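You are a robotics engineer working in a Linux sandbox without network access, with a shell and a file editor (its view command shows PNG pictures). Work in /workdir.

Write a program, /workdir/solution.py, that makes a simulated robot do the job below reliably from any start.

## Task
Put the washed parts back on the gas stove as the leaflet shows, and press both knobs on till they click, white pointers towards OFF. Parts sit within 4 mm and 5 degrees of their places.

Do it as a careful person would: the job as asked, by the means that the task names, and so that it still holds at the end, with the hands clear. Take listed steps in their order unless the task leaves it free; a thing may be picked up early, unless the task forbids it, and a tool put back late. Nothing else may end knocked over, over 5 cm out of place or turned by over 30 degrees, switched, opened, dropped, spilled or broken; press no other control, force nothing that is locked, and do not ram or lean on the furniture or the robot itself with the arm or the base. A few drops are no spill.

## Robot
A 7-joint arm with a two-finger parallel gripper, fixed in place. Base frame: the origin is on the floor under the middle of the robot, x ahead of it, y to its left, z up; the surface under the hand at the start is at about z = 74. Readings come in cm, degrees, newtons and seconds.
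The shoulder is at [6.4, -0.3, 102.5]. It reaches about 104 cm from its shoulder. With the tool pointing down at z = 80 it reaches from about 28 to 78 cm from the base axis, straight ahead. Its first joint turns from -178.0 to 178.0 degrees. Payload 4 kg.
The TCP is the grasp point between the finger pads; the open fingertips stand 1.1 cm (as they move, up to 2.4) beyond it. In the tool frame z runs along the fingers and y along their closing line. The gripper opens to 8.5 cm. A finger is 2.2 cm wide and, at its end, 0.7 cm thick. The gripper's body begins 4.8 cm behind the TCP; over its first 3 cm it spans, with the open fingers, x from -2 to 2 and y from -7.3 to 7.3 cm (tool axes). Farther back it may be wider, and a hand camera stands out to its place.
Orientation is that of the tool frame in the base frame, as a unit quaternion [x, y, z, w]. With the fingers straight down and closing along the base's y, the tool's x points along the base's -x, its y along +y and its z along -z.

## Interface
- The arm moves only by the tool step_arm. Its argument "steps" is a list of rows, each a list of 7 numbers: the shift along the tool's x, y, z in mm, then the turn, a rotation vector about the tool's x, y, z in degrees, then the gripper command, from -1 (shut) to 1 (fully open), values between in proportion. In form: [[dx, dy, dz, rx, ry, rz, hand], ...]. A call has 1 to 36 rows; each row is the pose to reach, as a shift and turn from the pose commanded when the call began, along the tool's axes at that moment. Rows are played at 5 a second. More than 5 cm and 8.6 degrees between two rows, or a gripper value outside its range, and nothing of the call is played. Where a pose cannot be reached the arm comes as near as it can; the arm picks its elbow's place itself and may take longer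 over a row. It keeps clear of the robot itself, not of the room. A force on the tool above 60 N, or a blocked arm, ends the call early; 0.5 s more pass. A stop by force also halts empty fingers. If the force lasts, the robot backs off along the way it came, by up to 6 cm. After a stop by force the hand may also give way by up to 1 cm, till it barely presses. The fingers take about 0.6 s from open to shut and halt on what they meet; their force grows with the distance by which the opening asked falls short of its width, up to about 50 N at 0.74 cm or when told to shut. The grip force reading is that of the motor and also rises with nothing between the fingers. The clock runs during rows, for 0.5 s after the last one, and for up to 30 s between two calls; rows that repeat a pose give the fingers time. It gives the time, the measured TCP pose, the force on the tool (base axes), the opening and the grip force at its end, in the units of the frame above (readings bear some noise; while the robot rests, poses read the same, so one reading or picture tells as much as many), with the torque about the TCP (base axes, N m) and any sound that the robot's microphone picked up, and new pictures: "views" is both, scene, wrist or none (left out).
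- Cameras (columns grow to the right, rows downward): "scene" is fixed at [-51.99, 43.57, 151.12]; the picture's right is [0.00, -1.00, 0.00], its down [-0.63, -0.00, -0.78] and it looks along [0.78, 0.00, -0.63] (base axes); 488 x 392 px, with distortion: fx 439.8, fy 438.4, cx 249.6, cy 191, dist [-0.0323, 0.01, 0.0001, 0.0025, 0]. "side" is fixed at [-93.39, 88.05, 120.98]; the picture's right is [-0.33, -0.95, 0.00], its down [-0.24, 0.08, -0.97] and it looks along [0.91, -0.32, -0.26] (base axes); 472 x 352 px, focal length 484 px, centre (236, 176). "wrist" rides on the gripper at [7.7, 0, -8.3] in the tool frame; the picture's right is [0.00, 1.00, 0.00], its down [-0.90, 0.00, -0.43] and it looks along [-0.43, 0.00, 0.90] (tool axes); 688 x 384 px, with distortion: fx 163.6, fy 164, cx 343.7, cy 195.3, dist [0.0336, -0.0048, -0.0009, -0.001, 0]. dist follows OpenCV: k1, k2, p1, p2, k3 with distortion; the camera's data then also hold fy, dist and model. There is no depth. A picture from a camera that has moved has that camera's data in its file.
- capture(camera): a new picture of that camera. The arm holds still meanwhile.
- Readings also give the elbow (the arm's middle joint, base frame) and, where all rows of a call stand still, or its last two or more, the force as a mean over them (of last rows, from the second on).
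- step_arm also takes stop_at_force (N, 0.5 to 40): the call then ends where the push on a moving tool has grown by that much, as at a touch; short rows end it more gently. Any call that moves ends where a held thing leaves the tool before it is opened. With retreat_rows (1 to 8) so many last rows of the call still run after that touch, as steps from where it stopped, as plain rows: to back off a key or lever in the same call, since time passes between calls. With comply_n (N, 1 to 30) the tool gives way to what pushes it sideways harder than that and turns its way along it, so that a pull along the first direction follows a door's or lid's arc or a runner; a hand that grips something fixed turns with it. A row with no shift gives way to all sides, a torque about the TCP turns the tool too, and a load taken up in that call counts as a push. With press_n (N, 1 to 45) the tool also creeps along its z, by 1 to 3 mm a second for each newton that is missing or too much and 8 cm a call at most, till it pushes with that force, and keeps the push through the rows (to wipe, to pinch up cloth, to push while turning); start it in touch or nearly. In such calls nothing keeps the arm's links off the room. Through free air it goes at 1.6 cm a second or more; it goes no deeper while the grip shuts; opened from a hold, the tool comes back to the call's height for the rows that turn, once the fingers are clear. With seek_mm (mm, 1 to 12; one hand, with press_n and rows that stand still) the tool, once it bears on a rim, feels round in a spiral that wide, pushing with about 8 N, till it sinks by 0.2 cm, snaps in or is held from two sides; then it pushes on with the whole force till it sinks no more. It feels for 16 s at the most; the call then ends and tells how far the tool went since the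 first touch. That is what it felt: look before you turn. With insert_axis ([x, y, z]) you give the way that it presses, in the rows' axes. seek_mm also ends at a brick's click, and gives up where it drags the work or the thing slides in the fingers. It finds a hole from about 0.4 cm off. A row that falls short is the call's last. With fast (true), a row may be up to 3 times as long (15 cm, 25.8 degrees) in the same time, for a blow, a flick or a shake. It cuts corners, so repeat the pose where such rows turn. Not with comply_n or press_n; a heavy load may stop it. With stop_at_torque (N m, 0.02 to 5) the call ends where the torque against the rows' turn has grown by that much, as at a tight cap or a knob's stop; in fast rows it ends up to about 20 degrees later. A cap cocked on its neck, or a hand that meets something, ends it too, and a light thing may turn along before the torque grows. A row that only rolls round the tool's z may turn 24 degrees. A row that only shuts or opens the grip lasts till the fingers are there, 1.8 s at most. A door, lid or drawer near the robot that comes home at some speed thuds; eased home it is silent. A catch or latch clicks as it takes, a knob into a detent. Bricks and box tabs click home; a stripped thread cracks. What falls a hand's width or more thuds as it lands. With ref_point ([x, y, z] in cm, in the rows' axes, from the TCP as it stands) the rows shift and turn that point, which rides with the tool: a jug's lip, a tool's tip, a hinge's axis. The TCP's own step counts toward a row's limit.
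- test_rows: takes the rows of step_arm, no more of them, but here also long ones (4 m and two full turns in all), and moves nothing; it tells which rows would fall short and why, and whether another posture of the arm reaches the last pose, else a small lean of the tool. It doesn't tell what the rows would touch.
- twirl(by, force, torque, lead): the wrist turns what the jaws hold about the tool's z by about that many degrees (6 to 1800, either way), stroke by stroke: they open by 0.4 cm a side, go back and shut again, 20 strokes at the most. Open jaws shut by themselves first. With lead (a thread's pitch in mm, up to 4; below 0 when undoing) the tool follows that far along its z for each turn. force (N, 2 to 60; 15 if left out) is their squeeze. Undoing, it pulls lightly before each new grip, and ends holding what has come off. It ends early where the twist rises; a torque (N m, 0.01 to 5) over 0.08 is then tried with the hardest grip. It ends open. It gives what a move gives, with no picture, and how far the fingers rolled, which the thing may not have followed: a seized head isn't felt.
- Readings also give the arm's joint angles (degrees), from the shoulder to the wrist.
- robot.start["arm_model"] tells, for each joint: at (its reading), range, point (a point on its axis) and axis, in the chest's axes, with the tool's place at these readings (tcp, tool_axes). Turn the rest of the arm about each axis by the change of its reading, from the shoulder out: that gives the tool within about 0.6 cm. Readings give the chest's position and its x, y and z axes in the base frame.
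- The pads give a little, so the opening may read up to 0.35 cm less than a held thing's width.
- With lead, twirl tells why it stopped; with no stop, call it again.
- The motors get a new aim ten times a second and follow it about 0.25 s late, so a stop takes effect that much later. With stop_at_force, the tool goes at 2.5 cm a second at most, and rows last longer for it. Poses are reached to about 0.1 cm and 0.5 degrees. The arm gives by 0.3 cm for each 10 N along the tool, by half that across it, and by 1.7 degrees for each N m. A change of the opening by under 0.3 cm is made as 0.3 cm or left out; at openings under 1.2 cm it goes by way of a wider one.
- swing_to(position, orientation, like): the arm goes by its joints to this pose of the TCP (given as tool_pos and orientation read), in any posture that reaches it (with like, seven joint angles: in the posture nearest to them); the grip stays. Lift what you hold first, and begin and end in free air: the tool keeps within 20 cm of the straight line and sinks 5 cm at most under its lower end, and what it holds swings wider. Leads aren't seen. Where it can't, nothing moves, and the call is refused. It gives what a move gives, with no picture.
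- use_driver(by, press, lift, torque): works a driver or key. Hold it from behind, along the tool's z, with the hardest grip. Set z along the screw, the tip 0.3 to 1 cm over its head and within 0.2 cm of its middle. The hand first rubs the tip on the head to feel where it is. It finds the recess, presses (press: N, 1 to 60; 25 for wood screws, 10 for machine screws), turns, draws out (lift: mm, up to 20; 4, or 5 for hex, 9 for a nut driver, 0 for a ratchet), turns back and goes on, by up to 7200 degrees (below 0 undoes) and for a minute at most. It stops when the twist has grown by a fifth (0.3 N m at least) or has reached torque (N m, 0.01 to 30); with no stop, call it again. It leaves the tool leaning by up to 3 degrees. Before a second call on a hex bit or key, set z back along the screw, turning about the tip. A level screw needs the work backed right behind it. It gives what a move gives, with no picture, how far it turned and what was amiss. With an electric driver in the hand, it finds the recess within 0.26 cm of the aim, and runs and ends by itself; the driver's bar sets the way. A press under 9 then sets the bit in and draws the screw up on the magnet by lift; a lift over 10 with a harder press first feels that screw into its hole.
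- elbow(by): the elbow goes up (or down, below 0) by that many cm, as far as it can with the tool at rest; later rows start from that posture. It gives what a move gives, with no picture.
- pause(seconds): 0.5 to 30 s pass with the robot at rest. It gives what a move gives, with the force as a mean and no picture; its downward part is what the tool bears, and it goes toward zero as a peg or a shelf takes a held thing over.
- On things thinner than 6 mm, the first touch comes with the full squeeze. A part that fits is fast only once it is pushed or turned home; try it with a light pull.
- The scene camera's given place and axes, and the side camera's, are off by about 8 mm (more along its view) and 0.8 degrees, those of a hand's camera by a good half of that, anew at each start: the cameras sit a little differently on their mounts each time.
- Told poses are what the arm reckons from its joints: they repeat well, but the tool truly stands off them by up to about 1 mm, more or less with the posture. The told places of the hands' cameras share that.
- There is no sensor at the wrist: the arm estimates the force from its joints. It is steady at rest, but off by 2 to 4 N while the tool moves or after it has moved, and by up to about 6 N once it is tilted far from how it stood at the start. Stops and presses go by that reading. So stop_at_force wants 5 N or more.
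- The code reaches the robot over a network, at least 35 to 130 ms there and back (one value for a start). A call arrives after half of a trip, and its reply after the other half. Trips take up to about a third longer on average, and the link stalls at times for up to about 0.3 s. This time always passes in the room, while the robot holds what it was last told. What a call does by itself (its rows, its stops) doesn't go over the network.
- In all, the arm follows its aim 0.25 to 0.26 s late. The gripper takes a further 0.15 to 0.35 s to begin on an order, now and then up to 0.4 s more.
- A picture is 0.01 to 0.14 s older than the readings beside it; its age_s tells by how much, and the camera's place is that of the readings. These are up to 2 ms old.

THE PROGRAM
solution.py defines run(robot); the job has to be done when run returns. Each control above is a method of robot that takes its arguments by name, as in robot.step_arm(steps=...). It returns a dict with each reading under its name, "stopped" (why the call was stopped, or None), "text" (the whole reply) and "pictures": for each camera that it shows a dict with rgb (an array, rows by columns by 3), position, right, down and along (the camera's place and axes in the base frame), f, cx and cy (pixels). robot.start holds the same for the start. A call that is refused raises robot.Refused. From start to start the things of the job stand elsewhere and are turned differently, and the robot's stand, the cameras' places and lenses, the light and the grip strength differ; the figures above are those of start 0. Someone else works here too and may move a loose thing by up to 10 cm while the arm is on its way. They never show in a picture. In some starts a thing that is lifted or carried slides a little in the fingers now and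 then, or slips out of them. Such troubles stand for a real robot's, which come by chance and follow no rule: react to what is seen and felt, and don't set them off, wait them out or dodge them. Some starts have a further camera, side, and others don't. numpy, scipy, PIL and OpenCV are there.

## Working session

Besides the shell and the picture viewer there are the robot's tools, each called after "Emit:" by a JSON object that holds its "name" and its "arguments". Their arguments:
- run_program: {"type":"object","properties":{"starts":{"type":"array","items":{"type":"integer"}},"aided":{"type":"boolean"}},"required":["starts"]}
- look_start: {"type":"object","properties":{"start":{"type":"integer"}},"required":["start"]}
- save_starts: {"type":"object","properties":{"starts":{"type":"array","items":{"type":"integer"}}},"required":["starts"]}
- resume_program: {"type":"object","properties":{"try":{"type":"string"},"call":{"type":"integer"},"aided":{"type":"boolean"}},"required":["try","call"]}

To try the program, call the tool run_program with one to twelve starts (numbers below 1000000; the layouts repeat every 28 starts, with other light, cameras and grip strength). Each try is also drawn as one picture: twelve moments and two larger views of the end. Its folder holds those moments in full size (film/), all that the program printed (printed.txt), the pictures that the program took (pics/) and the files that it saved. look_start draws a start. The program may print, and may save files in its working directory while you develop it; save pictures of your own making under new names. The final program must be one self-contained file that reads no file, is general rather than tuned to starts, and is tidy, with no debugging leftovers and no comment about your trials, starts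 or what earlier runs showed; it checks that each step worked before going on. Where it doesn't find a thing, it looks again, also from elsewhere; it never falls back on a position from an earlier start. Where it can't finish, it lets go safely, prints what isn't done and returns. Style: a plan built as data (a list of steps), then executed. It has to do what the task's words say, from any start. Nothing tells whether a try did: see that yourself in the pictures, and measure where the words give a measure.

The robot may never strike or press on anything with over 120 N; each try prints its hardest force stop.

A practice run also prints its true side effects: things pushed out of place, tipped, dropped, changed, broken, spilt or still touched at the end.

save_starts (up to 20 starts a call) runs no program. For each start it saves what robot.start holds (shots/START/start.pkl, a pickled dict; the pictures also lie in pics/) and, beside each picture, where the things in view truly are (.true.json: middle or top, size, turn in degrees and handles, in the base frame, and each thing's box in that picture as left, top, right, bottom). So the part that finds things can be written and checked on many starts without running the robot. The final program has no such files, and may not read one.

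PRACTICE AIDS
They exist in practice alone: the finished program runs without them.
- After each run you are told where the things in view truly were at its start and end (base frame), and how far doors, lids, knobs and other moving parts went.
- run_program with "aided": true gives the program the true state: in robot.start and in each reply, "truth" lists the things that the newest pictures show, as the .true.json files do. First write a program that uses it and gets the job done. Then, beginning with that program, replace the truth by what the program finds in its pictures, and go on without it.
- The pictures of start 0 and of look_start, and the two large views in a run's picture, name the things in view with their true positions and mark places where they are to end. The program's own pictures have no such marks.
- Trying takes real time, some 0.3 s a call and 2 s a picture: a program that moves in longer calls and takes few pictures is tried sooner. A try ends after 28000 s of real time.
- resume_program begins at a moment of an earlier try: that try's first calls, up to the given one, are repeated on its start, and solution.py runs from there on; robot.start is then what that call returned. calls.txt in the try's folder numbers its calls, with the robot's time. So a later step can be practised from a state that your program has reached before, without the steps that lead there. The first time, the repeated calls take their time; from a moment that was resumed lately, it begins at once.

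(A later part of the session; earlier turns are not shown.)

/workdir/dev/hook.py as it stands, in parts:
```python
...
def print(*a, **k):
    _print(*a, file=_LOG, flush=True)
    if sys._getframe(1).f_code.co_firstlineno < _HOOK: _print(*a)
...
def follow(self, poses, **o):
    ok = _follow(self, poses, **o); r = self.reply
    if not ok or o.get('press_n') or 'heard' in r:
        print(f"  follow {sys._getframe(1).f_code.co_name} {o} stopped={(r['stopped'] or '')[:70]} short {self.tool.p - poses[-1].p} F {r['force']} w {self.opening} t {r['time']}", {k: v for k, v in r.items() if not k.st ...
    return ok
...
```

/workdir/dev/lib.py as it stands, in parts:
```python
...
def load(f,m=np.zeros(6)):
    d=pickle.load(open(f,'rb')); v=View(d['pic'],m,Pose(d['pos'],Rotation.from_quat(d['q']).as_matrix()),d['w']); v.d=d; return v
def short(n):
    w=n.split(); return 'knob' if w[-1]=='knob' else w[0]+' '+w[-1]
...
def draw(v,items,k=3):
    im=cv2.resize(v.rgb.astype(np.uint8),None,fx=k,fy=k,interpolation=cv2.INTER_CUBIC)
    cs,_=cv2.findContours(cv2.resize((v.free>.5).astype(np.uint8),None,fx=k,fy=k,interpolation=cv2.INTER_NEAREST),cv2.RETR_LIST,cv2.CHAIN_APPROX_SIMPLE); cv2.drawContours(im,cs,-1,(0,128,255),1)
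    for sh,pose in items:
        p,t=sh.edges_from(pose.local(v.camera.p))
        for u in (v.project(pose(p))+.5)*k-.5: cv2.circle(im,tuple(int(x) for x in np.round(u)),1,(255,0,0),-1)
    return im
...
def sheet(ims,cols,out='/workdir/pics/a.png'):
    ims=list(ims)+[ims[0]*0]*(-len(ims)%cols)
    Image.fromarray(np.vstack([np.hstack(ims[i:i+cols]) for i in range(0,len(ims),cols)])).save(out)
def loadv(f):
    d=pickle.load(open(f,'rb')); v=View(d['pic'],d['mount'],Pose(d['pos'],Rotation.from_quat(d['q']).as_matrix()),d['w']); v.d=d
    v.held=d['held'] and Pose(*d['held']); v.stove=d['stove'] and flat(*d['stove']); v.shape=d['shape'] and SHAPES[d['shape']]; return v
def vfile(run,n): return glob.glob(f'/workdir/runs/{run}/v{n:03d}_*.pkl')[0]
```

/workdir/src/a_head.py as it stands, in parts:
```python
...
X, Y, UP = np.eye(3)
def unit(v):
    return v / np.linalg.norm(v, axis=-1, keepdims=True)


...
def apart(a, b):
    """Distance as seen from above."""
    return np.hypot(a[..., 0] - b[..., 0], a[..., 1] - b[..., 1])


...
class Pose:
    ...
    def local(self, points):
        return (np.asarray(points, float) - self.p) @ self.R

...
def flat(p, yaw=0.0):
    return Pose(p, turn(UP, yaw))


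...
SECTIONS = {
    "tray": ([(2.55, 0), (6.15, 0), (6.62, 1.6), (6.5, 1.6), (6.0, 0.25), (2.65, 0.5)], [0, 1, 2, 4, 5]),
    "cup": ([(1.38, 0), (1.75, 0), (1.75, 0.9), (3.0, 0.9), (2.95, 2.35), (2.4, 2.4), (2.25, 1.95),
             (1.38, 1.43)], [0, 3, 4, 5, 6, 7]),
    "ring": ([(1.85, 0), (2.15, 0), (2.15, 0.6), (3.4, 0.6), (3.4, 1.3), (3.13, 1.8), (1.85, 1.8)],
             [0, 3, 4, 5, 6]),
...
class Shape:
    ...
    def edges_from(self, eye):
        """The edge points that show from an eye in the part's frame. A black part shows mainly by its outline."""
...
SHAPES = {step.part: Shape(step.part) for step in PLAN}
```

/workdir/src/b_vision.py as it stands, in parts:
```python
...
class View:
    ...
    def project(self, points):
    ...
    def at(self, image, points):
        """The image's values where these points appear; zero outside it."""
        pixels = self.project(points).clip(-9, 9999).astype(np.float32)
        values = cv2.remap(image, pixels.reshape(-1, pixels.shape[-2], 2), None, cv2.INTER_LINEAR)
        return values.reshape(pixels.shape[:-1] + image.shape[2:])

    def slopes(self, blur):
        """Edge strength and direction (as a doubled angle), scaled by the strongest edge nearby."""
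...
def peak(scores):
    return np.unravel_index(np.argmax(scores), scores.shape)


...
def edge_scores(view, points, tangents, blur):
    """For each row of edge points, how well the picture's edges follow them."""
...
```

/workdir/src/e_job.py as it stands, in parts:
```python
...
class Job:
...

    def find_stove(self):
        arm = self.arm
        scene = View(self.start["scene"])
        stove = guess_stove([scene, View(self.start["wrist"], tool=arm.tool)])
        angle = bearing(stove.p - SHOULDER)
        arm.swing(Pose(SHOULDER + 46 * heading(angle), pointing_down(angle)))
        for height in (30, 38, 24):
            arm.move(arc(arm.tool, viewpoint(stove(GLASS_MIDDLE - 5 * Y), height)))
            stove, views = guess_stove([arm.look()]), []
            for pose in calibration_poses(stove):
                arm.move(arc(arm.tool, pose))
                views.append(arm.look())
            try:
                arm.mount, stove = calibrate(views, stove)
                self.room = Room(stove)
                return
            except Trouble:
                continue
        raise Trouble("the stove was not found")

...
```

```bash
cd /workdir && for s in 0 1 2 3 5 6; do echo "#### $s"; grep -E "^mount|^survey|held up|not found|no longer|follow move|follow (line|grip)|heard" runs/009_start$s/log.txt | cut -c1-330; done
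```

```text
#### 0
mount [-0.25  0.04  0.68 -0.11  0.03  0.48] stove [48.06 55.43 81.78] -44.4 [([47.5, 54.7, 78.8], -44.0)] [47.41 54.76 81.78]
survey 12 [('large support', 0.98), ('knob', 0.96), ('large ring', 1.13), ('small tray', 1.0), ('small ring', 0.98), ('large cap', 0.96), ('large cup', 0.89), ('small cup', 0.81), ('large tray', 1.02), ('small cap', 0.95), ('small support', 0.85), ('knob', 0.84)]
  follow put {'press_n': 30, 'seek_mm': 3} stopped=stopped in row 10: it sank and bears again, or is held from two sides; short [-0.1  -0.23 -1.03] F [-2.4, 0.2, 0.7] w 3.25 t 512.0 {'mean force': [-1.54, 0.02, 7.29], 'the tool went since the first touch': [-0.04, -0.15, -0.2], 'heard': 'snap'}
#### 1
mount [-0.06  0.19  1.07  0.22  0.62 -0.23] stove [53.   38.77 81.71] -45.47 [([52.4, 38.1, 78.8], -45.0)] [52.34 38.11 81.71]
survey 12 [('small tray', 1.07), ('large support', 1.03), ('knob', 0.98), ('large ring', 1.15), ('small ring', 1.02), ('large cap', 0.93), ('small cup', 0.9), ('large cup', 0.84), ('large tray', 1.1), ('knob', 1.01), ('small cap', 0.95), ('small support', 0.92)]
survey 4 [('large support', 1.03), ('knob', 1.06), ('knob', 1.03), ('small support', 0.92)]
survey 4 [('large support', 1.03), ('knob', 1.08), ('knob', 1.01), ('small support', 0.91)]
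survey 4 [('large support', 1.02), ('knob', 1.05), ('knob', 1.02), ('small support', 0.93)]
left pan support: it was not found
survey 4 [('large support', 1.03), ('knob', 1.05), ('knob', 1.03), ('small support', 0.94)]
survey 4 [('large support', 1.04), ('knob', 1.05), ('knob', 1.0), ('small support', 0.93)]
survey 4 [('large support', 1.04), ('knob', 1.05), ('knob', 0.99), ('small support', 0.93)]
left pan support: it was not found
survey 4 [('large support', 1.04), ('knob', 1.07), ('knob', 1.02), ('small support', 0.93)]
survey 4 [('large support', 0.98), ('knob', 1.06), ('knob', 1.02), ('small support', 0.93)]
survey 4 [('large support', 1.03), ('knob', 1.04), ('knob', 1.03), ('small support', 0.91)]
left pan support: it was not found
  follow put {'press_n': 30, 'seek_mm': 3} stopped=stopped in row 10: it sank and bears again, or is held from two sides; short [-0.02 -0.1  -0.18] F [1.3, -1.1, 0.3] w 3.24 t 718.4 {'mean force': [1.04, -1.47, 8.66], 'the tool went since the first touch': [-0.01, -0.13, -0.13], 'heard': 'snap'}
  follow move {} stopped=stopped in row 4: the held thing left the tool; the commanded pose is  short [ 35.53 -36.76  -0.16] F [-0.1, 1.2, 1.2] w 0.0 t 744.6 {}
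right knob: the arm was held up on its way
survey 1 [('large support', 1.04)]
survey 1 [('large support', 1.04)]
survey 1 [('large support', 1.04)]
right knob: it was not found
survey 1 [('large support', 1.04)]
survey 2 [('large support', 1.04), ('small cap', 0.66)]
survey 1 [('large support', 0.97)]
right knob: it was not found
#### 2
mount [ 0.58 -0.3   0.57  0.17  0.28 -0.09] stove [45.34 50.66 81.75] -46.66 [([44.7, 50.0, 78.8], -47.0)] [44.67 50.03 81.75]
survey 12 [('large support', 0.92), ('small tray', 1.04), ('knob', 0.94), ('large ring', 1.14), ('small ring', 1.04), ('small cup', 1.03), ('large cap', 0.95), ('large cup', 0.89), ('large tray', 0.96), ('small cap', 0.96), ('knob', 0.96), ('small support', 0.88)]
  follow move {} stopped=stopped in row 4: the held thing left the tool; the commanded pose is  short [-6.19 23.35 -1.16] F [-0.5, -0.2, -1.5] w 0.0 t 390.1 {}
left pan support: the arm was held up on its way
survey 4 [('large support', 0.93), ('knob', 0.94), ('knob', 0.96), ('small support', 0.87)]
#### 3
mount [ 0.56 -0.07 -0.04 -0.07  0.26 -0.11] stove [54.67 45.09 81.73] -42.77 [([54.1, 44.4, 78.8], -43.0)] [54.04 44.41 81.73]
survey 12 [('large support', 0.95), ('knob', 1.03), ('large ring', 1.12), ('small tray', 1.03), ('large cup', 0.99), ('large cap', 0.98), ('small ring', 0.88), ('large tray', 0.97), ('small cup', 0.95), ('small cap', 0.95), ('knob', 1.03), ('small support', 0.93)]
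  follow put {'press_n': 30, 'seek_mm': 3} stopped=stopped in row 10: it sank and bears again, or is held from two sides; short [ 0.04 -0.36 -1.22] F [-0.7, 0.2, 3.3] w 3.28 t 447.7 {'mean force': [-1.16, -1.38, 10.27], 'the tool went since the first touch': [0.04, -0.35, -1.23], 'heard': 'snap'}
  follow put {'press_n': 30, 'seek_mm': 3} stopped=stopped in row 10: it sank and bears again, or is held from two sides; short [-0.1   0.   -0.14] F [-2.2, -1.3, 3.2] w 3.25 t 492.9 {'mean force': [-2.76, -1.39, 9.12], 'the tool went since the first touch': [-0.1, -0.04, -0.13], 'heard': 'snap'}
#### 5
mount [-0.16  0.27 -0.1   0.46 -0.13 -0.19] stove [46.67 41.38 81.75] -45.57 [([46.0, 40.7, 78.8], -46.0)] [46.   40.73 81.75]
survey 11 [('knob', 1.01), ('large support', 0.98), ('large ring', 1.11), ('large cup', 1.01), ('small tray', 1.0), ('small ring', 0.98), ('large cap', 0.97), ('small cup', 0.88), ('large tray', 0.82), ('small cap', 0.94), ('small support', 0.9)]
survey 3 [('knob', 1.02), ('large support', 0.98), ('small support', 0.91)]
survey 4 [('knob', 1.03), ('large support', 0.98), ('small support', 0.9), ('knob', 0.79)]
survey 3 [('knob', 0.99), ('large support', 0.98), ('small support', 0.91)]
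left pan support: it was not found
survey 4 [('knob', 1.04), ('large support', 0.97), ('knob', 0.93), ('small support', 0.91)]
  follow put {'press_n': 30, 'seek_mm': 3} stopped=stopped in row 10: it sank and bears again, or is held from two sides; short [ 0.   -0.12 -0.16] F [-0.7, -2.7, -0.2] w 3.25 t 650.6 {'mean force': [0.24, -2.13, 8.82], 'the tool went since the first touch': [0.03, -0.11, -0.14], 'heard': 'snap'}
#### 6
mount [ 0.    0.24  0.03 -0.37 -0.25 -0.31] stove [42.98 56.33 81.69] -45.43 [([42.3, 55.7, 78.8], -45.0)] [42.32 55.68 81.69]
survey 12 [('large support', 0.95), ('knob', 0.89), ('large ring', 1.13), ('small tray', 1.06), ('small ring', 0.96), ('large cap', 0.95), ('large cup', 0.93), ('small cup', 0.86), ('small cap', 0.82), ('large tray', 1.04), ('small support', 0.87), ('knob', 0.81)]
  follow move {} stopped=stopped in row 4: the held thing left the tool; the commanded pose is  short [-50.58  24.4   -0.54] F [-0.3, 0.4, -0.6] w 0.0 t 136.9 {}
right drip tray: the arm was held up on its way
survey 11 [('large support', 0.95), ('knob', 0.87), ('large ring', 1.16), ('small tray', 1.07), ('small ring', 0.96), ('large cap', 0.96), ('large cup', 0.94), ('small cap', 0.82), ('small cup', 0.76), ('small support', 0.87), ('knob', 0.77)]
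  follow move {} stopped=stopped in row 3: the held thing left the tool; the commanded pose is  short [-0.01 -0.05  0.02] F [-2.0, 0.0, 0.2] w 3.59 t 254.4 {}
right burner cup: the arm was held up on its way
survey 11 [('small cup', 0.66), ('large support', 0.95), ('knob', 0.9), ('large ring', 1.14), ('small ring', 0.97), ('large cap', 0.95), ('small cap', 0.81), ('small cup', 0.76), ('small cup', 0.67), ('small support', 0.88), ('knob', 0.79)]
  follow move {} stopped=stopped in row 6: the held thing left the tool; the commanded pose is  short [-24.73 -14.12   0.88] F [0.1, -1.4, -0.4] w 0.0 t 305.1 {}
right burner cup: the arm was held up on its way
survey 10 [('small cup', 0.66), ('large support', 0.96), ('knob', 0.89), ('large ring', 1.14), ('small ring', 0.96), ('large cap', 0.94), ('large cup', 0.83), ('small cap', 0.77), ('small support', 0.87), ('knob', 0.8)]
survey 10 [('small cup', 0.65), ('large support', 0.95), ('knob', 0.88), ('large ring', 1.14), ('large cap', 0.96), ('small ring', 0.95), ('small cap', 0.83), ('small cup', 0.83), ('small support', 0.87), ('knob', 0.76)]
right burner cup: it is no longer where it was seen
  follow move {} stopped=stopped in row 6: the held thing left the tool; the commanded pose is  short [  1.79 -35.88   0.92] F [-0.6, -0.1, 0.4] w 4.01 t 403.1 {'heard': 'thud'}
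left brass ring: the arm was held up on its way
survey 10 [('small cup', 0.65), ('large support', 0.95), ('knob', 0.88), ('large ring', 1.1), ('large cap', 0.97), ('small ring', 0.95), ('small cap', 0.85), ('small cup', 0.83), ('small support', 0.87), ('knob', 0.77)]
  follow put {'press_n': 30, 'seek_mm': 3} stopped=stopped in row 10: it sank and bears again, or is held from two sides; short [-0.17 -0.3  -1.18] F [-2.5, 1.7, 2.8] w 3.29 t 650.5 {'mean force': [-2.66, -1.3, 10.51], 'the tool went since the first touch': [-0.16, -0.28, -1.21], 'heard': 'snap'}
  follow put {'press_n': 30, 'seek_mm': 3} stopped=stopped in row 10: it sank and bears again, or is held from two sides; short [ 0.17 -0.28 -1.25] F [0.1, 1.2, 2.9] w 3.25 t 691.2 {'mean force': [-2.31, -0.62, 10.04], 'the tool went since the first touch': [0.16, -0.29, -1.24], 'heard': 'snap'}
```

```bash
cd /workdir && sed -n '/right drip tray t/,/left burner cap t/p' runs/009_start6/log.txt | cut -c1-230; echo; sed -n '/right knob t/,$p' runs/009_start1/log.txt | cut -c1-230 | head -8; echo;  sed -n '/left pan support t/,/right pan/p' runs/009_start2/log.txt | cut -c1-230; grep -A1 "put {'stop" runs/009_start{0,2,5}/log.txt | grep -E "snap|press" | cut -c1-300
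```

```text
== right drip tray t=117.4 joints [78.3, 60.2, -6.4, 38.9, 21.2, 79.9, 4.5]
  v27 take small tray score 0.54 moved [-0.    0.01 -0.  ] [0. 0. 0.] | before err [ 0.03 -0.1  -0.06] tilt 0.0/0 yaw 0.0 | after err [ 0.05 -0.1  -0.06] tilt 0.0/0 yaw 0.0
  grip w 0.61 f 46.7 tilt 19
  v28 measure_held small tray score 0.49 moved [-0.26  0.04  0.12] [ 1.37 -0.11 -0.76] | before err [-0.12  0.04 -0.14] tilt 0.0/1 yaw 0.0 | after err [-0.03 -0.21 -0.27] tilt 1.4/1 yaw 0.0
  follow move {} stopped=stopped in row 4: the held thing left the tool; the commanded pose is  short [-50.58  24.4   -0.54] F [-0.3, 0.4, -0.6] w 0.0 t 136.9 {}
right drip tray: the arm was held up on its way
  release at [-36.01 -24.5    2.41] tilt 1.4 yaw 46.2
survey 11 [('large support', 0.95), ('knob', 0.87), ('large ring', 1.16), ('small tray', 1.07), ('small ring', 0.96), ('large cap', 0.96), ('large cup', 0.94), ('small cap', 0.82), ('small cup', 0.76), ('small support', 0.87), ('k
  v35 take small tray score 0.56 moved [ 0.02 -0.03  0.01] [0. 0. 0.] | before err [ 0.12 -0.07 -0.06] tilt 0.0/0 yaw 0.0 | after err [ 0.09 -0.06 -0.06] tilt 0.0/0 yaw 0.0
  grip w 0.55 f 45.6 tilt 19
  v36 measure_held small tray score 0.46 moved [-0.15 -0.04 -0.21] [ 2.33 -1.22 -0.05] | before err [-0.19  0.03 -0.33] tilt 0.0/3 yaw 0.0 | after err [-0.09 -0.08 -0.12] tilt 2.6/3 yaw 0.0
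  v37 measure_held small tray score 0.51 moved [ 0.11  0.01 -0.09] [ 1.33  1.94 -0.12] | before err [-0.09 -0.07 -0.17] tilt 0.2/2 yaw 0.0 | after err [ 0.   -0.05 -0.09] tilt 2.3/2 yaw 0.0
  follow put {'stop_at_force': 7} stopped=stopped in row 20: the force on the tool changed by as much as was ask short [-0.    0.04  0.59] F [-1.5, 0.7, 1.0] w 0.55 t 199.2 {}
  release at [13.47  0.05 -0.02] tilt 0.3 yaw -15.1
  v38 put small tray score 0.55 moved [ 0.07  0.01 -0.13] [ 0.49 -0.58 -1.05] | before err [-0.04 -0.09 -0.11] tilt 0.0/0 yaw 0.0 | after err [ 0.05 -0.07  0.02] tilt 0.6/0 yaw 0.0
== left burner cup t=201.6 joints [28.4, 61.9, -12.6, 36.0, -4.1, 86.1, 9.5]
  v40 take large cup score 0.49 moved [-0.02  0.03 -0.  ] [0. 0. 0.] | before err [-0.02 -0.07 -0.06] tilt 0.0/0 yaw 0.0 | after err [-0.   -0.1  -0.06] tilt 0.0/0 yaw 0.0
  grip w 5.79 f 47.8 tilt 8
  v41 measure_held large cup score 0.45 moved [-0.02  0.06 -0.01] [-0.04 -0.38  0.01] | before err [-0.09 -0.   -0.08] tilt 0.1/0 yaw 0.0 | after err [-0.04 -0.04 -0.07] tilt 0.5/0 yaw 0.0
  v42 measure_held large cup score 0.54 moved [0.08 0.   0.04] [ 0.29  1.59 -0.6 ] | before err [-0.02 -0.06 -0.03] tilt 0.1/0 yaw 0.0 | after err [ 0.01 -0.02 -0.07] tilt 1.7/0 yaw 0.0
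  follow put {'stop_at_force': 7} stopped=stopped in row 13: the force on the tool changed by as much as was ask short [-0.04  0.04  0.56] F [0.6, -0.2, 1.7] w 5.79 t 232.5 {}
  release at [-13.57   0.03   0.86] tilt 0.5 yaw 44.8
  v43 put large cup score 0.47 moved [ 0.07 -0.06 -0.01] [-0.61  1.34 -1.1 ] | before err [ 0.11 -0.05 -0.01] tilt 0.0/0 yaw 0.0 | after err [0.05 0.01 0.01] tilt 1.5/0 yaw 0.0
== right burner cup t=234.8 joints [63.7, 59.6, -13.0, 38.2, 12.0, 76.2, -3.5]
  v45 take small cup score 0.48 moved [-0.07  0.    0.  ] [0. 0. 0.] | before err [ 0.    0.04 -0.06] tilt 0.0/0 yaw 0.0 | after err [-0.03 -0.02 -0.06] tilt 0.0/0 yaw 0.0
  grip w 4.71 f 47.4 tilt 0
  follow move {} stopped=stopped in row 3: the held thing left the tool; the commanded pose is  short [-0.01 -0.05  0.02] F [-2.0, 0.0, 0.2] w 3.59 t 254.4 {}
right burner cup: the arm was held up on its way
  release at [  6.15 -29.95  -5.23] tilt 0.0 yaw 45.3
survey 11 [('small cup', 0.66), ('large support', 0.95), ('knob', 0.9), ('large ring', 1.14), ('small ring', 0.97), ('large cap', 0.95), ('small cap', 0.81), ('small cup', 0.76), ('small cup', 0.67), ('small support', 0.88), ('kno
  v52 take small cup score 0.48 moved [-0.03 -0.01  0.  ] [0. 0. 0.] | before err [-0.04 -0.01 -0.06] tilt 0.0/0 yaw 0.0 | after err [-0.06 -0.04 -0.06] tilt 0.0/0 yaw 0.0
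  grip w 4.64 f 47.0 tilt 0
  v53 measure_held small cup score 0.48 moved [-0.11  0.    0.1 ] [ 0.2  -0.49  0.11] | before err [-0.04 -0.03 -0.02] tilt 0.2/0 yaw 0.0 | after err [-0.09 -0.13 -0.11] tilt 0.4/0 yaw 0.0
  follow move {} stopped=stopped in row 6: the held thing left the tool; the commanded pose is  short [-24.73 -14.12   0.88] F [0.1, -1.4, -0.4] w 0.0 t 305.1 {}
right burner cup: the arm was held up on its way
  release at [  6.23 -27.54   3.68] tilt 0.3 yaw 43.9
survey 10 [('small cup', 0.66), ('large support', 0.96), ('knob', 0.89), ('large ring', 1.14), ('small ring', 0.96), ('large cap', 0.94), ('large cup', 0.83), ('small cap', 0.77), ('small support', 0.87), ('knob', 0.8)]
survey 10 [('small cup', 0.65), ('large support', 0.95), ('knob', 0.88), ('large ring', 1.14), ('large cap', 0.96), ('small ring', 0.95), ('small cap', 0.83), ('small cup', 0.83), ('small support', 0.87), ('knob', 0.76)]
  v67 take small cup score 0.22 moved [ 0.85 -0.29 -0.  ] [0. 0. 0.] | before err [ 0.04 -0.08 -0.06] tilt 0.0/180 yaw 0.0 | after err [ 0.22  0.8  -0.06] tilt 0.0/180 yaw 0.0
right burner cup: it is no longer where it was seen
== left brass ring t=383.1 joints [69.1, 29.4, 6.5, 108.0, -4.7, 42.9, 0.0]
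  v69 take large ring score 0.60 moved [0.01 0.01 0.  ] [0. 0. 0.] | before err [ 0.01 -0.08 -0.06] tilt 0.0/0 yaw 0.0 | after err [ 0.02 -0.08 -0.06] tilt 0.0/0 yaw 0.0
  grip w 6.8 f 47.3 tilt 8
  v70 measure_held large ring score 0.62 moved [-0.08  0.05  0.04] [-0.55 -0.4   0.01] | before err [ 0.04 -0.   -0.02] tilt 0.0/0 yaw 0.0 | after err [ 0.02 -0.08 -0.07] tilt 0.7/0 yaw 0.0
  follow move {} stopped=stopped in row 6: the held thing left the tool; the commanded pose is  short [  1.79 -35.88   0.92] F [-0.6, -0.1, 0.4] w 4.01 t 403.1 {'heard': 'thud'}
left brass ring: the arm was held up on its way
  release at [ 13.31 -23.95   5.22] tilt 1.0 yaw 46.2
survey 10 [('small cup', 0.65), ('large support', 0.95), ('knob', 0.88), ('large ring', 1.1), ('large cap', 0.97), ('small ring', 0.95), ('small cap', 0.85), ('small cup', 0.83), ('small support', 0.87), ('knob', 0.77)]
  v77 take large ring score 0.60 moved [0.01 0.   0.  ] [0. 0. 0.] | before err [ 0.06 -0.04 -0.06] tilt 0.0/0 yaw 0.0 | after err [ 0.07 -0.03 -0.06] tilt 0.0/0 yaw 0.0
  grip w 6.76 f 47.4 tilt 8
  v78 measure_held large ring score 0.62 moved [-0.08  0.    0.02] [-0.04 -0.31 -0.79] | before err [ 0.01 -0.   -0.06] tilt 0.0/0 yaw 0.0 | after err [-0.04 -0.05 -0.09] tilt 0.4/0 yaw 0.0
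  v79 measure_held large ring score 0.59 moved [-0.04  0.02  0.  ] [ 0.34 -0.76  0.33] | before err [-0.06 -0.12 -0.14] tilt 0.5/1 yaw 0.0 | after err [-0.05 -0.15 -0.15] tilt 0.4/1 yaw 0.0
  follow put {'stop_at_force': 7} stopped=stopped in row 11: the force on the tool changed by as much as was ask short [ 0.01 -0.02  0.5 ] F [-0.1, 0.6, 1.6] w 6.76 t 459.3 {}
  release at [-13.48  -0.     2.6 ] tilt 0.2 yaw 74.8
  v80 put large ring score 0.56 moved [ 0.02 -0.03  0.04] [-0.17  0.08  0.06] | before err [ 0.01 -0.05 -0.01] tilt 0.0/0 yaw 0.0 | after err [-0.01 -0.02 -0.04] tilt 0.2/0 yaw 0.0
== right brass ring t=461.4 joints [70.7, 56.2, 9.8, 42.5, -8.3, 72.9, 4.9]
  v82 take small ring score 0.59 moved [-0.01  0.03 -0.  ] [0. 0. 0.] | before err [-0.03 -0.02 -0.06] tilt 0.0/0 yaw 0.0 | after err [-0.01 -0.04 -0.06] tilt 0.0/0 yaw 0.0
  grip w 5.6 f 47.7 tilt 0
  v83 measure_held small ring score 0.52 moved [-0.14  0.08  0.11] [-0.56 -0.37 -0.23] | before err [-0.01  0.01 -0.09] tilt 0.0/1 yaw 0.0 | after err [ 0.02 -0.13 -0.19] tilt 0.7/1 yaw 0.0
  v84 measure_held small ring score 0.63 moved [ 0.02 -0.   -0.04] [-0.25 -0.36 -0.26] | before err [-0.07 -0.12 -0.17] tilt 0.2/0 yaw 0.0 | after err [-0.05 -0.1  -0.13] tilt 0.6/0 yaw 0.0
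  release at [13.55  0.03  2.05] tilt 0.4 yaw 15.0
  v85 put small ring score 0.52 moved [0.17 0.03 0.91] [0.46 1.09 0.1 ] | before err [-0.14 -0.19  0.79] tilt 0.0/0 yaw 0.0 | after err [ 0.01 -0.11 -0.11] tilt 1.2/0 yaw 0.0
== left burner cap t=487.3 joints [50.1, 54.9, 15.2, 45.4, -12.8, 79.9, -0.3]

== right knob t=721.0 joints [58.6, 33.1, 24.7, 94.8, -17.4, 54.2, 67.3]
  v126 take knob score 0.63 moved [0.01 0.03 0.  ] [ 0.42  0.01 -1.46] | before err [-0.08  0.03 -0.04] tilt 0.0/0 yaw 88.5 | after err [-0.06  0.01 -0.04] tilt 0.0/0 yaw 90.1
  grip w 3.31 f 49.0 tilt 16
  v127 measure_held knob score 0.62 moved [-0.16 -0.03  0.1 ] [-0.49 -3.25 -1.25] | before err [-0.06 -0.05 -0.07] tilt 0.0/0 yaw 90.1 | after err [-0.14 -0.05 -0.22] tilt 3.4/0 yaw 91.2
  follow move {} stopped=stopped in row 4: the held thing left the tool; the commanded pose is  short [ 35.53 -36.76  -0.16] F [-0.1, 1.2, 1.2] w 0.0 t 744.6 {}
right knob: the arm was held up on its way
  release at [ 55.13 -12.4    2.13] tilt 3.3 yaw 142.6
survey 1 [('large support', 1.04)]

== left pan support t=365.2 joints [38.6, 48.4, -5.3, 54.9, 5.7, 74.4, -11.1]
  v62 take large support score 0.51 moved [0.02 0.03 0.01] [-0.03 -0.    0.09] | before err [ 0.06 -0.05  0.  ] tilt 0.0/0 yaw -0.4 | after err [ 0.1  -0.04  0.  ] tilt 0.0/0 yaw -0.5
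  grip w 0.4 f 42.4 tilt 20
  v63 measure_held large support score 0.59 moved [-0.1   0.02  0.22] [ 0.14 -0.38  0.01] | before err [-0.02 -0.01 -0.02] tilt 0.3/0 yaw 0.4 | after err [ 0.01 -0.02 -0.27] tilt 0.6/0 yaw 0.4
  follow move {} stopped=stopped in row 4: the held thing left the tool; the commanded pose is  short [-6.19 23.35 -1.16] F [-0.5, -0.2, -1.5] w 0.0 t 390.1 {}
left pan support: the arm was held up on its way
  release at [-37.74  10.88   1.42] tilt 0.6 yaw 113.0
survey 4 [('large support', 0.93), ('knob', 0.94), ('knob', 0.96), ('small support', 0.87)]
  v70 take large support score 0.48 moved [-0.   -0.02 -0.  ] [ 0.02  0.   -0.04] | before err [ 0.03 -0.05  0.  ] tilt 0.0/0 yaw -0.2 | after err [ 0.   -0.04  0.  ] tilt 0.0/0 yaw -0.2
  grip w 0.4 f 43.1 tilt 20
  v71 measure_held large support score 0.57 moved [-0.14  0.04  0.28] [ 0.02 -0.4  -0.  ] | before err [ 0.03 -0.02  0.06] tilt 0.5/0 yaw -0.2 | after err [ 0.06 -0.05 -0.25] tilt 0.9/0 yaw -0.2
  v72 measure_held large support score 0.43 moved [ 0.18 -0.05 -0.19] [0.08 1.12 0.11] | before err [ 0.03 -0.06 -0.41] tilt 0.1/1 yaw 0.4 | after err [ 0.02 -0.   -0.17] tilt 1.2/1 yaw 0.3
  release at [-13.54   0.15  -0.07] tilt 0.6 yaw 89.9
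  v73 put large support score 0.36 moved [-0.32 -0.11  0.54] [ 0.4  -3.04  0.07] | before err [-0.02 -0.12 -0.05] tilt 0.0/0 yaw 0.3 | after err [-0.03 -0.01 -0.67] tilt 3.1/0 yaw 0.4
== right pan support t=456.4 joints [78.6, 32.8, 11.8, 88.4, 3.7, 41.4, -28.7]
runs/009_start0/log.txt-  follow put {'press_n': 30, 'seek_mm': 3} stopped=stopped in row 10: it sank and bears again, or is held from two sides; short [-0.04 -0.04 -0.01] F [-1.5, 0.3, 2.2] w 3.28 t 467.5 {'mean force': [-4.17, -0.19, 8.48], 'the tool went since the first touch': [-0.06, -0.05, 0.0
runs/009_start0/log.txt-  follow put {'press_n': 30, 'seek_mm': 3} stopped=stopped in row 10: it sank and bears again, or is held from two sides; short [-0.1  -0.23 -1.03] F [-2.4, 0.2, 0.7] w 3.25 t 512.0 {'mean force': [-1.54, 0.02, 7.29], 'the tool went since the first touch': [-0.04, -0.15, -0.2
runs/009_start2/log.txt-  follow put {'press_n': 30, 'seek_mm': 3} stopped=stopped in row 10: it sank and bears again, or is held from two sides; short [-0.57  0.06 -1.11] F [-0.9, 1.1, -2.2] w 3.25 t 536.7 {'mean force': [-2.12, 0.69, 6.38], 'the tool went since the first touch': [-0.59, 0.07, -1.0
runs/009_start2/log.txt-  follow put {'press_n': 30, 'seek_mm': 3} stopped=stopped in row 10: it sank and bears again, or is held from two sides; short [-0.06  0.13 -0.02] F [-1.5, 0.8, -0.9] w 3.25 t 590.9 {'mean force': [-2.09, 0.91, 5.97], 'the tool went since the first touch': [-0.08, 0.14, -0.0
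runs/009_start5/log.txt-  follow put {'press_n': 30, 'seek_mm': 3} stopped=stopped in row 10: it sank and bears again, or is held from two sides; short [-0.02  0.09 -0.2 ] F [-2.3, 0.2, 1.1] w 3.32 t 604.9 {'mean force': [-0.81, 0.33, 9.35], 'the tool went since the first touch': [-0.04, 0.08, 0.0]}
runs/009_start5/log.txt-  follow put {'press_n': 30, 'seek_mm': 3} stopped=stopped in row 10: it sank and bears again, or is held from two sides; short [ 0.   -0.12 -0.16] F [-0.7, -2.7, -0.2] w 3.25 t 650.6 {'mean force': [0.24, -2.13, 8.82], 'the tool went since the first touch': [0.03, -0.11, -0.
```

```bash
cd /workdir && cat > dev/track.py <<'EOF'
import sys,glob,pickle,numpy as np
run=sys.argv[1]; last={}
for f in sorted(glob.glob(f'/workdir/runs/{run}/v*.pkl')):
    d=pickle.load(open(f,'rb'))
    for t in d['truth'] or []:
        n=t['name']
        if len(sys.argv)>2 and not any(a in n for a in sys.argv[2:]): continue
        key=(n,tuple(t['centre']),t.get('tilt'))
        old=last.setdefault(n,[])
        if not any(np.linalg.norm(np.array(o[1])-key[1])<0.35 and abs((o[2] or 0)-(key[2] or 0))<3 for o in old):
            if old and not (n=='stove knob' and len(old)<2): print(f.split('/')[-1],n,t['centre'],'tilt',t.get('tilt'),'yaw',t['yaw'])
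            old.append(key)
EOF
python3 dev/track.py 009_start6 "small drip" "small burner cup" "large brass"; echo; python3 dev/track.py 009_start1 knob; echo; python3 dev/track.py 009_start2 "large pan"; python3 -c "
import pickle,glob
d=pickle.load(open(sorted(glob.glob('runs/009_start1/v*.pkl'))[-2],'rb')); print(d['truth'][:3])"
```

```text
v028_measure_held.pkl small drip tray [0.3, 65.0, 77.4] tilt 1 yaw 132.0
v029_inspect.pkl small drip tray [1.5, 65.4, 74.8] tilt 0 yaw 133.0
v036_measure_held.pkl small drip tray [1.7, 65.3, 77.6] tilt 3 yaw 134.0
v037_measure_held.pkl small drip tray [52.7, 46.9, 85.4] tilt 2 yaw 73.0
v038_put.pkl small drip tray [52.5, 46.8, 82.6] tilt 0 yaw 73.0
v053_measure_held.pkl small burner cup [25.8, 30.9, 77.7] tilt 0 yaw -45.0
v054_inspect.pkl small burner cup [23.9, 38.1, 75.2] tilt 180 yaw 69.0
v070_measure_held.pkl large brass burner ring [34.8, 28.9, 77.4] tilt 0 yaw -47.0
v071_inspect.pkl large brass burner ring [36.4, 27.2, 74.9] tilt 0 yaw -46.0
v078_measure_held.pkl large brass burner ring [36.5, 27.2, 77.4] tilt 0 yaw -46.0
v079_measure_held.pkl large brass burner ring [33.3, 66.0, 87.2] tilt 1 yaw -17.0
v080_put.pkl large brass burner ring [33.5, 66.0, 85.3] tilt 0 yaw -17.0

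v122_measure_held.pkl stove knob [15.5, 57.1, 77.6] tilt 0 yaw -105.0
v123_measure_held.pkl stove knob [41.5, 33.6, 85.3] tilt 1 yaw -47.0
v124_put.pkl stove knob [41.6, 33.4, 83.0] tilt 0 yaw -43.0
v127_measure_held.pkl stove knob [83.1, -9.2, 77.6] tilt 0 yaw 6.0
v128_inspect.pkl stove knob [79.7, -8.6, 75.1] tilt 180 yaw 139.0

v063_measure_held.pkl large pan support [27.5, 86.2, 79.8] tilt 0 yaw -114.0
v064_inspect.pkl large pan support [27.1, 85.4, 77.4] tilt 0 yaw -114.0
v071_measure_held.pkl large pan support [27.1, 85.4, 79.8] tilt 0 yaw -114.0
v072_measure_held.pkl large pan support [35.9, 60.5, 88.0] tilt 1 yaw -137.0
v073_put.pkl large pan support [36.1, 60.6, 85.2] tilt 0 yaw -137.0
[{'name': 'gas stove', 'centre': [52.4, 38.1, 78.8], 'size': [50.0, 29.1, 9.6], 'yaw': -45.0, 'tilt': 0, 'foot_top_z': [74.0, 83.6]}, {'name': 'large drip tray', 'centre': [43.6, 48.4, 82.6], 'size': [13.2, 13.2, 1.6], 'yaw': -37.0, 'tilt': 0, 'foot_top_z': [81.8, 83.4], 'handles': [[39.7, 43.2, 82.9]]}, {'name': 'large burner cup', 'centre': [43.6, 48.5, 83.8], 'size': [6.0, 6.0, 2.4], 'yaw': 154.0, 'tilt': 0, 'foot_top_z': [82.6, 85.0]}]
```

```bash
cd /workdir && for s in 0 2 5; do sed -n '/left knob t/,$p' runs/009_start$s/log.txt | grep -vE "take|grip" | sed 's/stopped=stopped in row//; s/the force on the tool changed by as much as was ask//' | cut -c1-280; done; cat runs/009_start2/calls.txt | tail -14
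```

```text
== left knob t=419.6 joints [35.0, 35.4, -8.8, 83.0, 5.4, 41.9, 1.0]
  v73 measure_held knob score 0.59 moved [-0.28 -0.04  0.26] [ 0.15 -1.12 -0.66] | before err [-0.08 -0.    0.  ] tilt 0.0/0 yaw 89.5 | after err [-0.   -0.16 -0.33] tilt 1.1/0 yaw 90.2
  v74 measure_held knob score 0.53 moved [ 0.04  0.05 -0.06] [-0.39  0.11 -0.47] | before err [-0.26  0.06 -0.35] tilt 0.2/1 yaw 89.8 | after err [-0.24  0.03 -0.28] tilt 0.6/1 yaw 90.1
  follow put {'stop_at_force': 7}  15:  short [-0.11  0.02  0.54] F [-1.3, 1.6, 2.0] w 3.28 t 456.7 {}
  follow put {'press_n': 30, 'seek_mm': 3}  10: it sank and bears again, or is held from two sides; short [-0.04 -0.04 -0.01] F [-1.5, 0.3, 2.2] w 3.28 t 467.5 {'mean force': [-4.17, -0.19, 8.48], 'the tool went since the first touch': [-0.06, -0.05, 0.01]}
  release at [ -4.3  -11.91   0.03] tilt 1.3 yaw 90.1
  v75 put knob score 0.50 moved [-0.08  0.03 -0.07] [-0.85 -3.11 -0.53] | before err [-0.15 -0.02 -0.12] tilt 0.0/0 yaw 89.6 | after err [-0.18 -0.04 -0.09] tilt 3.3/0 yaw 89.9
== right knob t=470.3 joints [71.7, 36.4, 8.4, 88.9, 12.2, 43.3, -59.0]
  v78 measure_held knob score 0.63 moved [-0.2  -0.03  0.27] [ 0.6   0.58 -0.3 ] | before err [-0.12  0.05  0.06] tilt 0.2/0 yaw 90.4 | after err [-0.33  0.1  -0.21] tilt 0.7/0 yaw 90.7
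  v79 measure_held knob score 0.58 moved [ 0.02 -0.01 -0.  ] [ 0.21 -0.77  1.  ] | before err [-0.19 -0.22 -0.21] tilt 0.1/1 yaw 90.7 | after err [-0.18 -0.18 -0.21] tilt 0.7/1 yaw 89.7
  follow put {'stop_at_force': 7}  9: e short [ 0.04 -0.04  1.42] F [0.0, 1.4, -0.7] w 3.28 t 502.9 {}
  follow put {'press_n': 30, 'seek_mm': 3}  10: it sank and bears again, or is held from two sides; short [-0.1  -0.23 -1.03] F [-2.4, 0.2, 0.7] w 3.25 t 512.0 {'mean force': [-1.54, 0.02, 7.29], 'the tool went since the first touch': [-0.04, -0.15, -0.2], 'heard': 'snap'}
  release at [  4.26 -12.02  -0.11] tilt 2.3 yaw 89.7
  v80 put knob score 0.53 moved [-0.2  -0.03  0.15] [ 1.09 -2.64 -1.58] | before err [-0.04  0.01 -0.02] tilt 0.0/0 yaw 87.6 | after err [-0.11 -0.12 -0.17] tilt 2.8/0 yaw 89.2
== left knob t=492.4 joints [42.2, 43.2, 5.2, 63.1, -3.6, 74.1, 6.1]
  v81 measure_held knob score 0.61 moved [-0.18 -0.02  0.21] [-0.32  1.94  0.58] | before err [-0.04 -0.02 -0.06] tilt 0.0/0 yaw 91.1 | after err [ 0.19  0.05 -0.24] tilt 2.0/0 yaw 90.6
  v82 measure_held knob score 0.54 moved [-0.38  0.01  0.27] [ 0.88 -2.71  0.49] | before err [-0.2   0.15 -0.2 ] tilt 0.2/2 yaw 90.6 | after err [-0.56  0.16 -0.4 ] tilt 3.0/2 yaw 90.0
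  follow put {'stop_at_force': 7}  9: e short [-0.03 -0.02  1.44] F [-2.3, 1.8, -0.9] w 3.25 t 531.0 {}
  follow put {'press_n': 30, 'seek_mm': 3}  10: it sank and bears again, or is held from two sides; short [-0.57  0.06 -1.11] F [-0.9, 1.1, -2.2] w 3.25 t 536.7 {'mean force': [-2.12, 0.69, 6.38], 'the tool went since the first touch': [-0.59, 0.07, -1.09]}
  release at [ -4.64 -12.24  -0.18] tilt 0.7 yaw 89.8
  v83 put knob score 0.56 moved [-0.33 -0.04  0.2 ] [-0.54 -1.25  1.14] | before err [ 0.03 -0.03 -0.15] tilt 0.0/0 yaw 91.3 | after err [-0.29  0.06 -0.31] tilt 1.4/0 yaw 90.3
== right knob t=539.2 joints [62.1, 40.8, 13.2, 77.5, -15.2, 66.5, -51.1]
  v86 measure_held knob score 0.57 moved [-0.22  0.09  0.26] [-1.59 -0.1   0.08] | before err [-0.02  0.08  0.07] tilt 0.0/0 yaw 90.7 | after err [-0.15 -0.05 -0.22] tilt 1.6/0 yaw 90.4
  v87 measure_held knob score 0.45 moved [ 0.02 -0.05 -0.02] [ 0.45 -1.65 -1.05] | before err [-0.18  0.13 -0.3 ] tilt 0.3/2 yaw 89.7 | after err [-0.12  0.15 -0.27] tilt 1.3/2 yaw 90.8
  follow put {'stop_at_force': 7}  14:  short [-0.11  0.09  0.51] F [-2.3, 5.0, -0.9] w 3.25 t 574.5 {}
  follow put {'press_n': 30, 'seek_mm': 3}  10: it sank and bears again, or is held from two sides; short [-0.06  0.13 -0.02] F [-1.5, 0.8, -0.9] w 3.25 t 590.9 {'mean force': [-2.09, 0.91, 5.97], 'the tool went since the first touch': [-0.08, 0.14, -0.01]}
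  release at [  4.09 -11.85  -0.  ] tilt 2.9 yaw 88.6
  v88 put knob score 0.45 moved [-0.13 -0.03  0.01] [-2.11 -1.07  0.87] | before err [-0.01 -0.04 -0.15] tilt 0.0/0 yaw 91.3 | after err [-0.07  0.07 -0.19] tilt 2.2/0 yaw 90.1
== left knob t=559.8 joints [50.1, 40.2, 35.1, 74.7, -22.8, 72.2, 29.9]
  v97 measure_held knob score 0.50 moved [-0.09 -0.04  0.2 ] [-0.64  1.37 -0.64] | before err [-0.07 -0.03  0.03] tilt 0.0/0 yaw 88.5 | after err [-0.16  0.05 -0.17] tilt 1.5/0 yaw 89.1
  v98 measure_held knob score 0.53 moved [-0.06 -0.    0.01] [ 0.45 -1.18 -1.53] | before err [-0.14  0.19 -0.27] tilt 0.4/2 yaw 89.4 | after err [-0.17  0.21 -0.28] tilt 1.6/2 yaw 90.9
  follow put {'stop_at_force': 7}  12:  short [-0.09  0.09  0.75] F [-2.1, 1.2, 0.3] w 3.32 t 591.1 {}
  follow put {'press_n': 30, 'seek_mm': 3}  10: it sank and bears again, or is held from two sides; short [-0.02  0.09 -0.2 ] F [-2.3, 0.2, 1.1] w 3.32 t 604.9 {'mean force': [-0.81, 0.33, 9.35], 'the tool went since the first touch': [-0.04, 0.08, 0.0]}
  release at [ -4.33 -11.83   0.04] tilt 1.4 yaw 89.9
  v99 put knob score 0.59 moved [-0.28 -0.    0.24] [-0.75 -1.61  0.99] | before err [-0.05  0.07 -0.15] tilt 0.0/0 yaw 90.4 | after err [-0.2   0.26 -0.4 ] tilt 1.8/0 yaw 89.5
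== right knob t=607.4 joints [87.1, 40.1, 57.5, 98.2, -36.5, 62.4, -66.0]
  v102 measure_held knob score 0.59 moved [-0.19  0.06  0.31] [ 0.68 -0.35 -0.32] | before err [-0.13 -0.04  0.04] tilt 0.0/0 yaw 88.5 | after err [-0.1  -0.19 -0.29] tilt 0.7/0 yaw 88.9
  v103 measure_held knob score 0.58 moved [0.04 0.   0.01] [-0.33  0.04  0.97] | before err [ 0.02 -0.15 -0.38] tilt 0.3/1 yaw 89.4 | after err [ 0.02 -0.11 -0.39] tilt 0.5/1 yaw 88.4
  follow put {'stop_at_force': 7}  16:  short [ 0.04 -0.13  0.44] F [0.4, -2.3, 2.8] w 3.25 t 642.6 {}
  follow put {'press_n': 30, 'seek_mm': 3}  10: it sank and bears again, or is held from two sides; short [ 0.   -0.12 -0.16] F [-0.7, -2.7, -0.2] w 3.25 t 650.6 {'mean force': [0.24, -2.13, 8.82], 'the tool went since the first touch': [0.03, -0.11, -0.14], 'heard': 'snap'}
  release at [  4.32 -11.98  -0.21] tilt 1.5 yaw 89.6
  v104 put knob score 0.59 moved [-0.16  0.    0.05] [ 0.56 -1.44 -2.23] | before err [ 0.03  0.07 -0.05] tilt 0.0/0 yaw 87.4 | after err [ 0.05 -0.05 -0.12] tilt 1.5/0 yaw 89.7
327 561.1 s step_arm
328 561.2 s capture
329 567.7 s step_arm
330 567.8 s capture
331 569.0 s step_arm
332 570.0 s step_arm
333 571.1 s step_arm
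334 574.5 s step_arm
335 590.9 s step_arm
336 592.1 s step_arm
337 593.6 s step_arm
338 593.8 s capture
339 598.1 s step_arm
340 598.2 s capture
```

```bash
cd /workdir && cat > /tmp/t4.py <<'EOF'
exec(open('/workdir/dev/lib.py').read())
import collections
obs=collections.defaultdict(list)
for f in sorted(glob.glob('runs/00[89]_start*/v*.pkl')):
    if 'find_stove' in f or 'run' in f.split('/')[-1]: continue
    d=pickle.load(open(f,'rb'))
    v=None
    for t in d['truth']:
        n=short(t['name'])
        if n not in SHAPES or t['tilt']>0: continue
        c=np.array(t['centre'])
        if c[2]>80.5: continue
        dist=np.linalg.norm(c-d['pic']['position'])
        if dist>(26 if 'supp' in n else 19.5) and not (dist<30 and apart(c,np.array(d['pic']['position']))<2): continue
        v=v or loadv(f); sh=SHAPES[n]
        z=c[2]-sh.height/2
        if abs(z-74)<0.2: z=74.0
        P=flat([c[0],c[1],z],t['yaw']+(90 if n=='knob' else 0))
        if v.at(v.free,P(sh.points)).mean()<0.6: continue
        v.slopes(0.7); v.rgb=v.grey=None
        u=v.project(P(sh.points)); 
        obs[n].append((f,P))
pickle.dump({n:[(f,P.p,P.R) for f,P in o] for n,o in obs.items()},open('/tmp/obs.pk','wb'))
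ds=np.arange(-0.2,0.201,0.025)
for n,o in obs.items():
    sh=SHAPES[n]; rims=sh.section[SECTIONS[sh.kind][1]]; acc=np.zeros((len(rims),len(ds),len(ds))); cnt=np.zeros(len(rims))
    for f,P in o[::max(1,len(o)//30)]:
        v=loadv(f); kind=sh.kind; sh.kind='x' if kind!='support' else kind
        p,t=sh.edges_from(P.local(v.camera.p)); sh.kind=kind
        for i,(r,z) in enumerate(rims):
            m=(abs(np.hypot(p[:,0],p[:,1])-r)<1e-3)&(abs(p[:,2]-z)<1e-3)
            m&=v.at(v.free,P(p))>0.9
            if m.sum()<5: continue
            q=p[m]; rad=unit(q*[1,1,0])
            Q=q[None,None]+ds[:,None,None,None]*rad+ds[None,:,None,None]*UP
            acc[i]+=edge_scores(v,P(Q),np.broadcast_to(t[m]@P.R.T,Q.shape),0.7)*m.sum(); cnt[i]+=m.sum()
    print(n,len(o),'; '.join(f"({r:.2f},{z:.2f})->({r+ds[peak(a)[0]]:.2f},{z+ds[peak(a)[1]]:.2f}) {a[8,8]/max(c,1):.2f}>{a.max()/max(c,1):.2f} n{c:.0f}" for (r,z),a,c in zip(rims,acc,cnt)))
EOF
time python3 /tmp/t4.py
```

```text
large tray 14 (2.55,0.00)->(2.70,-0.10) 0.40>0.51 n586; (6.15,0.00)->(5.95,0.20) 0.36>0.64 n128; (6.62,1.60)->(6.54,1.50) 0.44>0.55 n1150; (6.00,0.25)->(5.97,0.22) 0.55>0.57 n974; (2.65,0.50)->(2.65,0.42) 0.43>0.44 n742
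knob 51 (1.85,0.00)->(1.78,-0.03) 0.56>0.67 n693; (1.85,0.35)->(1.82,0.15) 0.60>0.65 n1484; (1.55,2.20)->(1.60,2.10) 0.47>0.50 n1924
small tray 18 (1.95,0.00)->(2.02,-0.00) 0.42>0.47 n668; (5.55,0.00)->(5.38,0.20) 0.46>0.59 n137; (6.02,1.60)->(5.90,1.55) 0.38>0.56 n1397; (5.40,0.25)->(5.33,0.30) 0.57>0.65 n1175; (2.05,0.50)->(1.95,0.30) 0.34>0.37 n852
large cup 21 (1.38,0.00)->(1.45,-0.00) 0.50>0.59 n570; (3.00,0.90)->(2.92,0.88) 0.30>0.37 n301; (2.95,2.35)->(2.93,2.45) 0.43>0.47 n1048; (2.40,2.40)->(2.40,2.40) 0.57>0.57 n1034; (2.25,1.95)->(2.45,2.15) 0.36>0.44 n896; (1.38,1.43)->(1.38,1.43) 0.66>0.66 n882
small cup 29 (0.78,0.00)->(0.80,0.05) 0.52>0.54 n538; (2.40,0.90)->(2.35,0.95) 0.33>0.44 n438; (2.35,2.35)->(2.33,2.42) 0.42>0.44 n1339; (1.80,2.40)->(1.77,2.42) 0.57>0.57 n1320; (1.65,1.95)->(1.85,2.15) 0.34>0.44 n983; (0.78,1.43)->(0.78,1.43) 0.68>0.68 n1073
small ring 31 (1.25,0.00)->(1.35,-0.18) 0.47>0.50 n682; (2.80,0.60)->(2.77,0.57) 0.53>0.54 n521; (2.80,1.30)->(2.82,1.10) 0.52>0.55 n1285; (2.53,1.80)->(2.50,1.80) 0.62>0.64 n1552; (1.25,1.80)->(1.25,1.82) 0.65>0.66 n1271
large ring 37 (1.85,0.00)->(1.95,-0.18) 0.53>0.54 n1014; (3.40,0.60)->(3.38,0.62) 0.54>0.56 n640; (3.40,1.30)->(3.42,1.10) 0.53>0.57 n1560; (3.13,1.80)->(3.10,1.80) 0.60>0.61 n2029; (1.85,1.80)->(1.88,1.80) 0.62>0.63 n1702
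small cap 30 (2.30,0.60)->(2.25,0.62) 0.49>0.54 n495; (2.30,1.30)->(2.27,1.45) 0.54>0.61 n1403
large cap 27 (2.90,0.60)->(2.82,0.60) 0.45>0.52 n454; (2.90,1.30)->(2.88,1.45) 0.59>0.64 n1426
large support 36 (6.85,0.00)->(7.05,-0.18) 0.38>0.54 n2980; (7.30,0.00)->(7.50,-0.20) 0.17>0.42 n43; (7.30,1.60)->(7.20,1.40) 0.34>0.71 n3050; (6.85,1.60)->(6.80,1.40) 0.67>0.72 n39
small support 23 (6.25,0.00)->(6.45,-0.10) 0.32>0.50 n1720; (6.70,0.00)->(6.55,-0.18) 0.48>0.63 n62; (6.70,1.60)->(6.62,1.40) 0.35>0.68 n1722; (6.25,1.60)->(6.20,1.48) 0.57>0.59 n52
real	0m20.259s
user	0m17.357s
sys	0m2.864s
```

```bash
cd /workdir && cat > /tmp/t5.py <<'EOF'
exec(open('/workdir/dev/lib.py').read())
def tp(v,name):
    t=[t for t in v.d['truth'] if short(t['name'])==name][0]; sh=SHAPES[name]; return sh,flat(np.array(t['centre'])-UP*sh.height/2,t['yaw'])
ims=[]
for run,n,name in (('009_start2',62,'large support'),('009_start2',63,'large support')):
    v=loadv(vfile(run,n)); sh,P=tp(v,name)
    im=draw(v,[(sh,P)],4); u=v.project(P(UP*2))*4
    ims.append(cv2.getRectSubPix(im,(800,800),(float(u[0]),float(u[1]))))
sheet(ims,2)
EOF
python3 /tmp/t5.py
```

```text
(no output)
```

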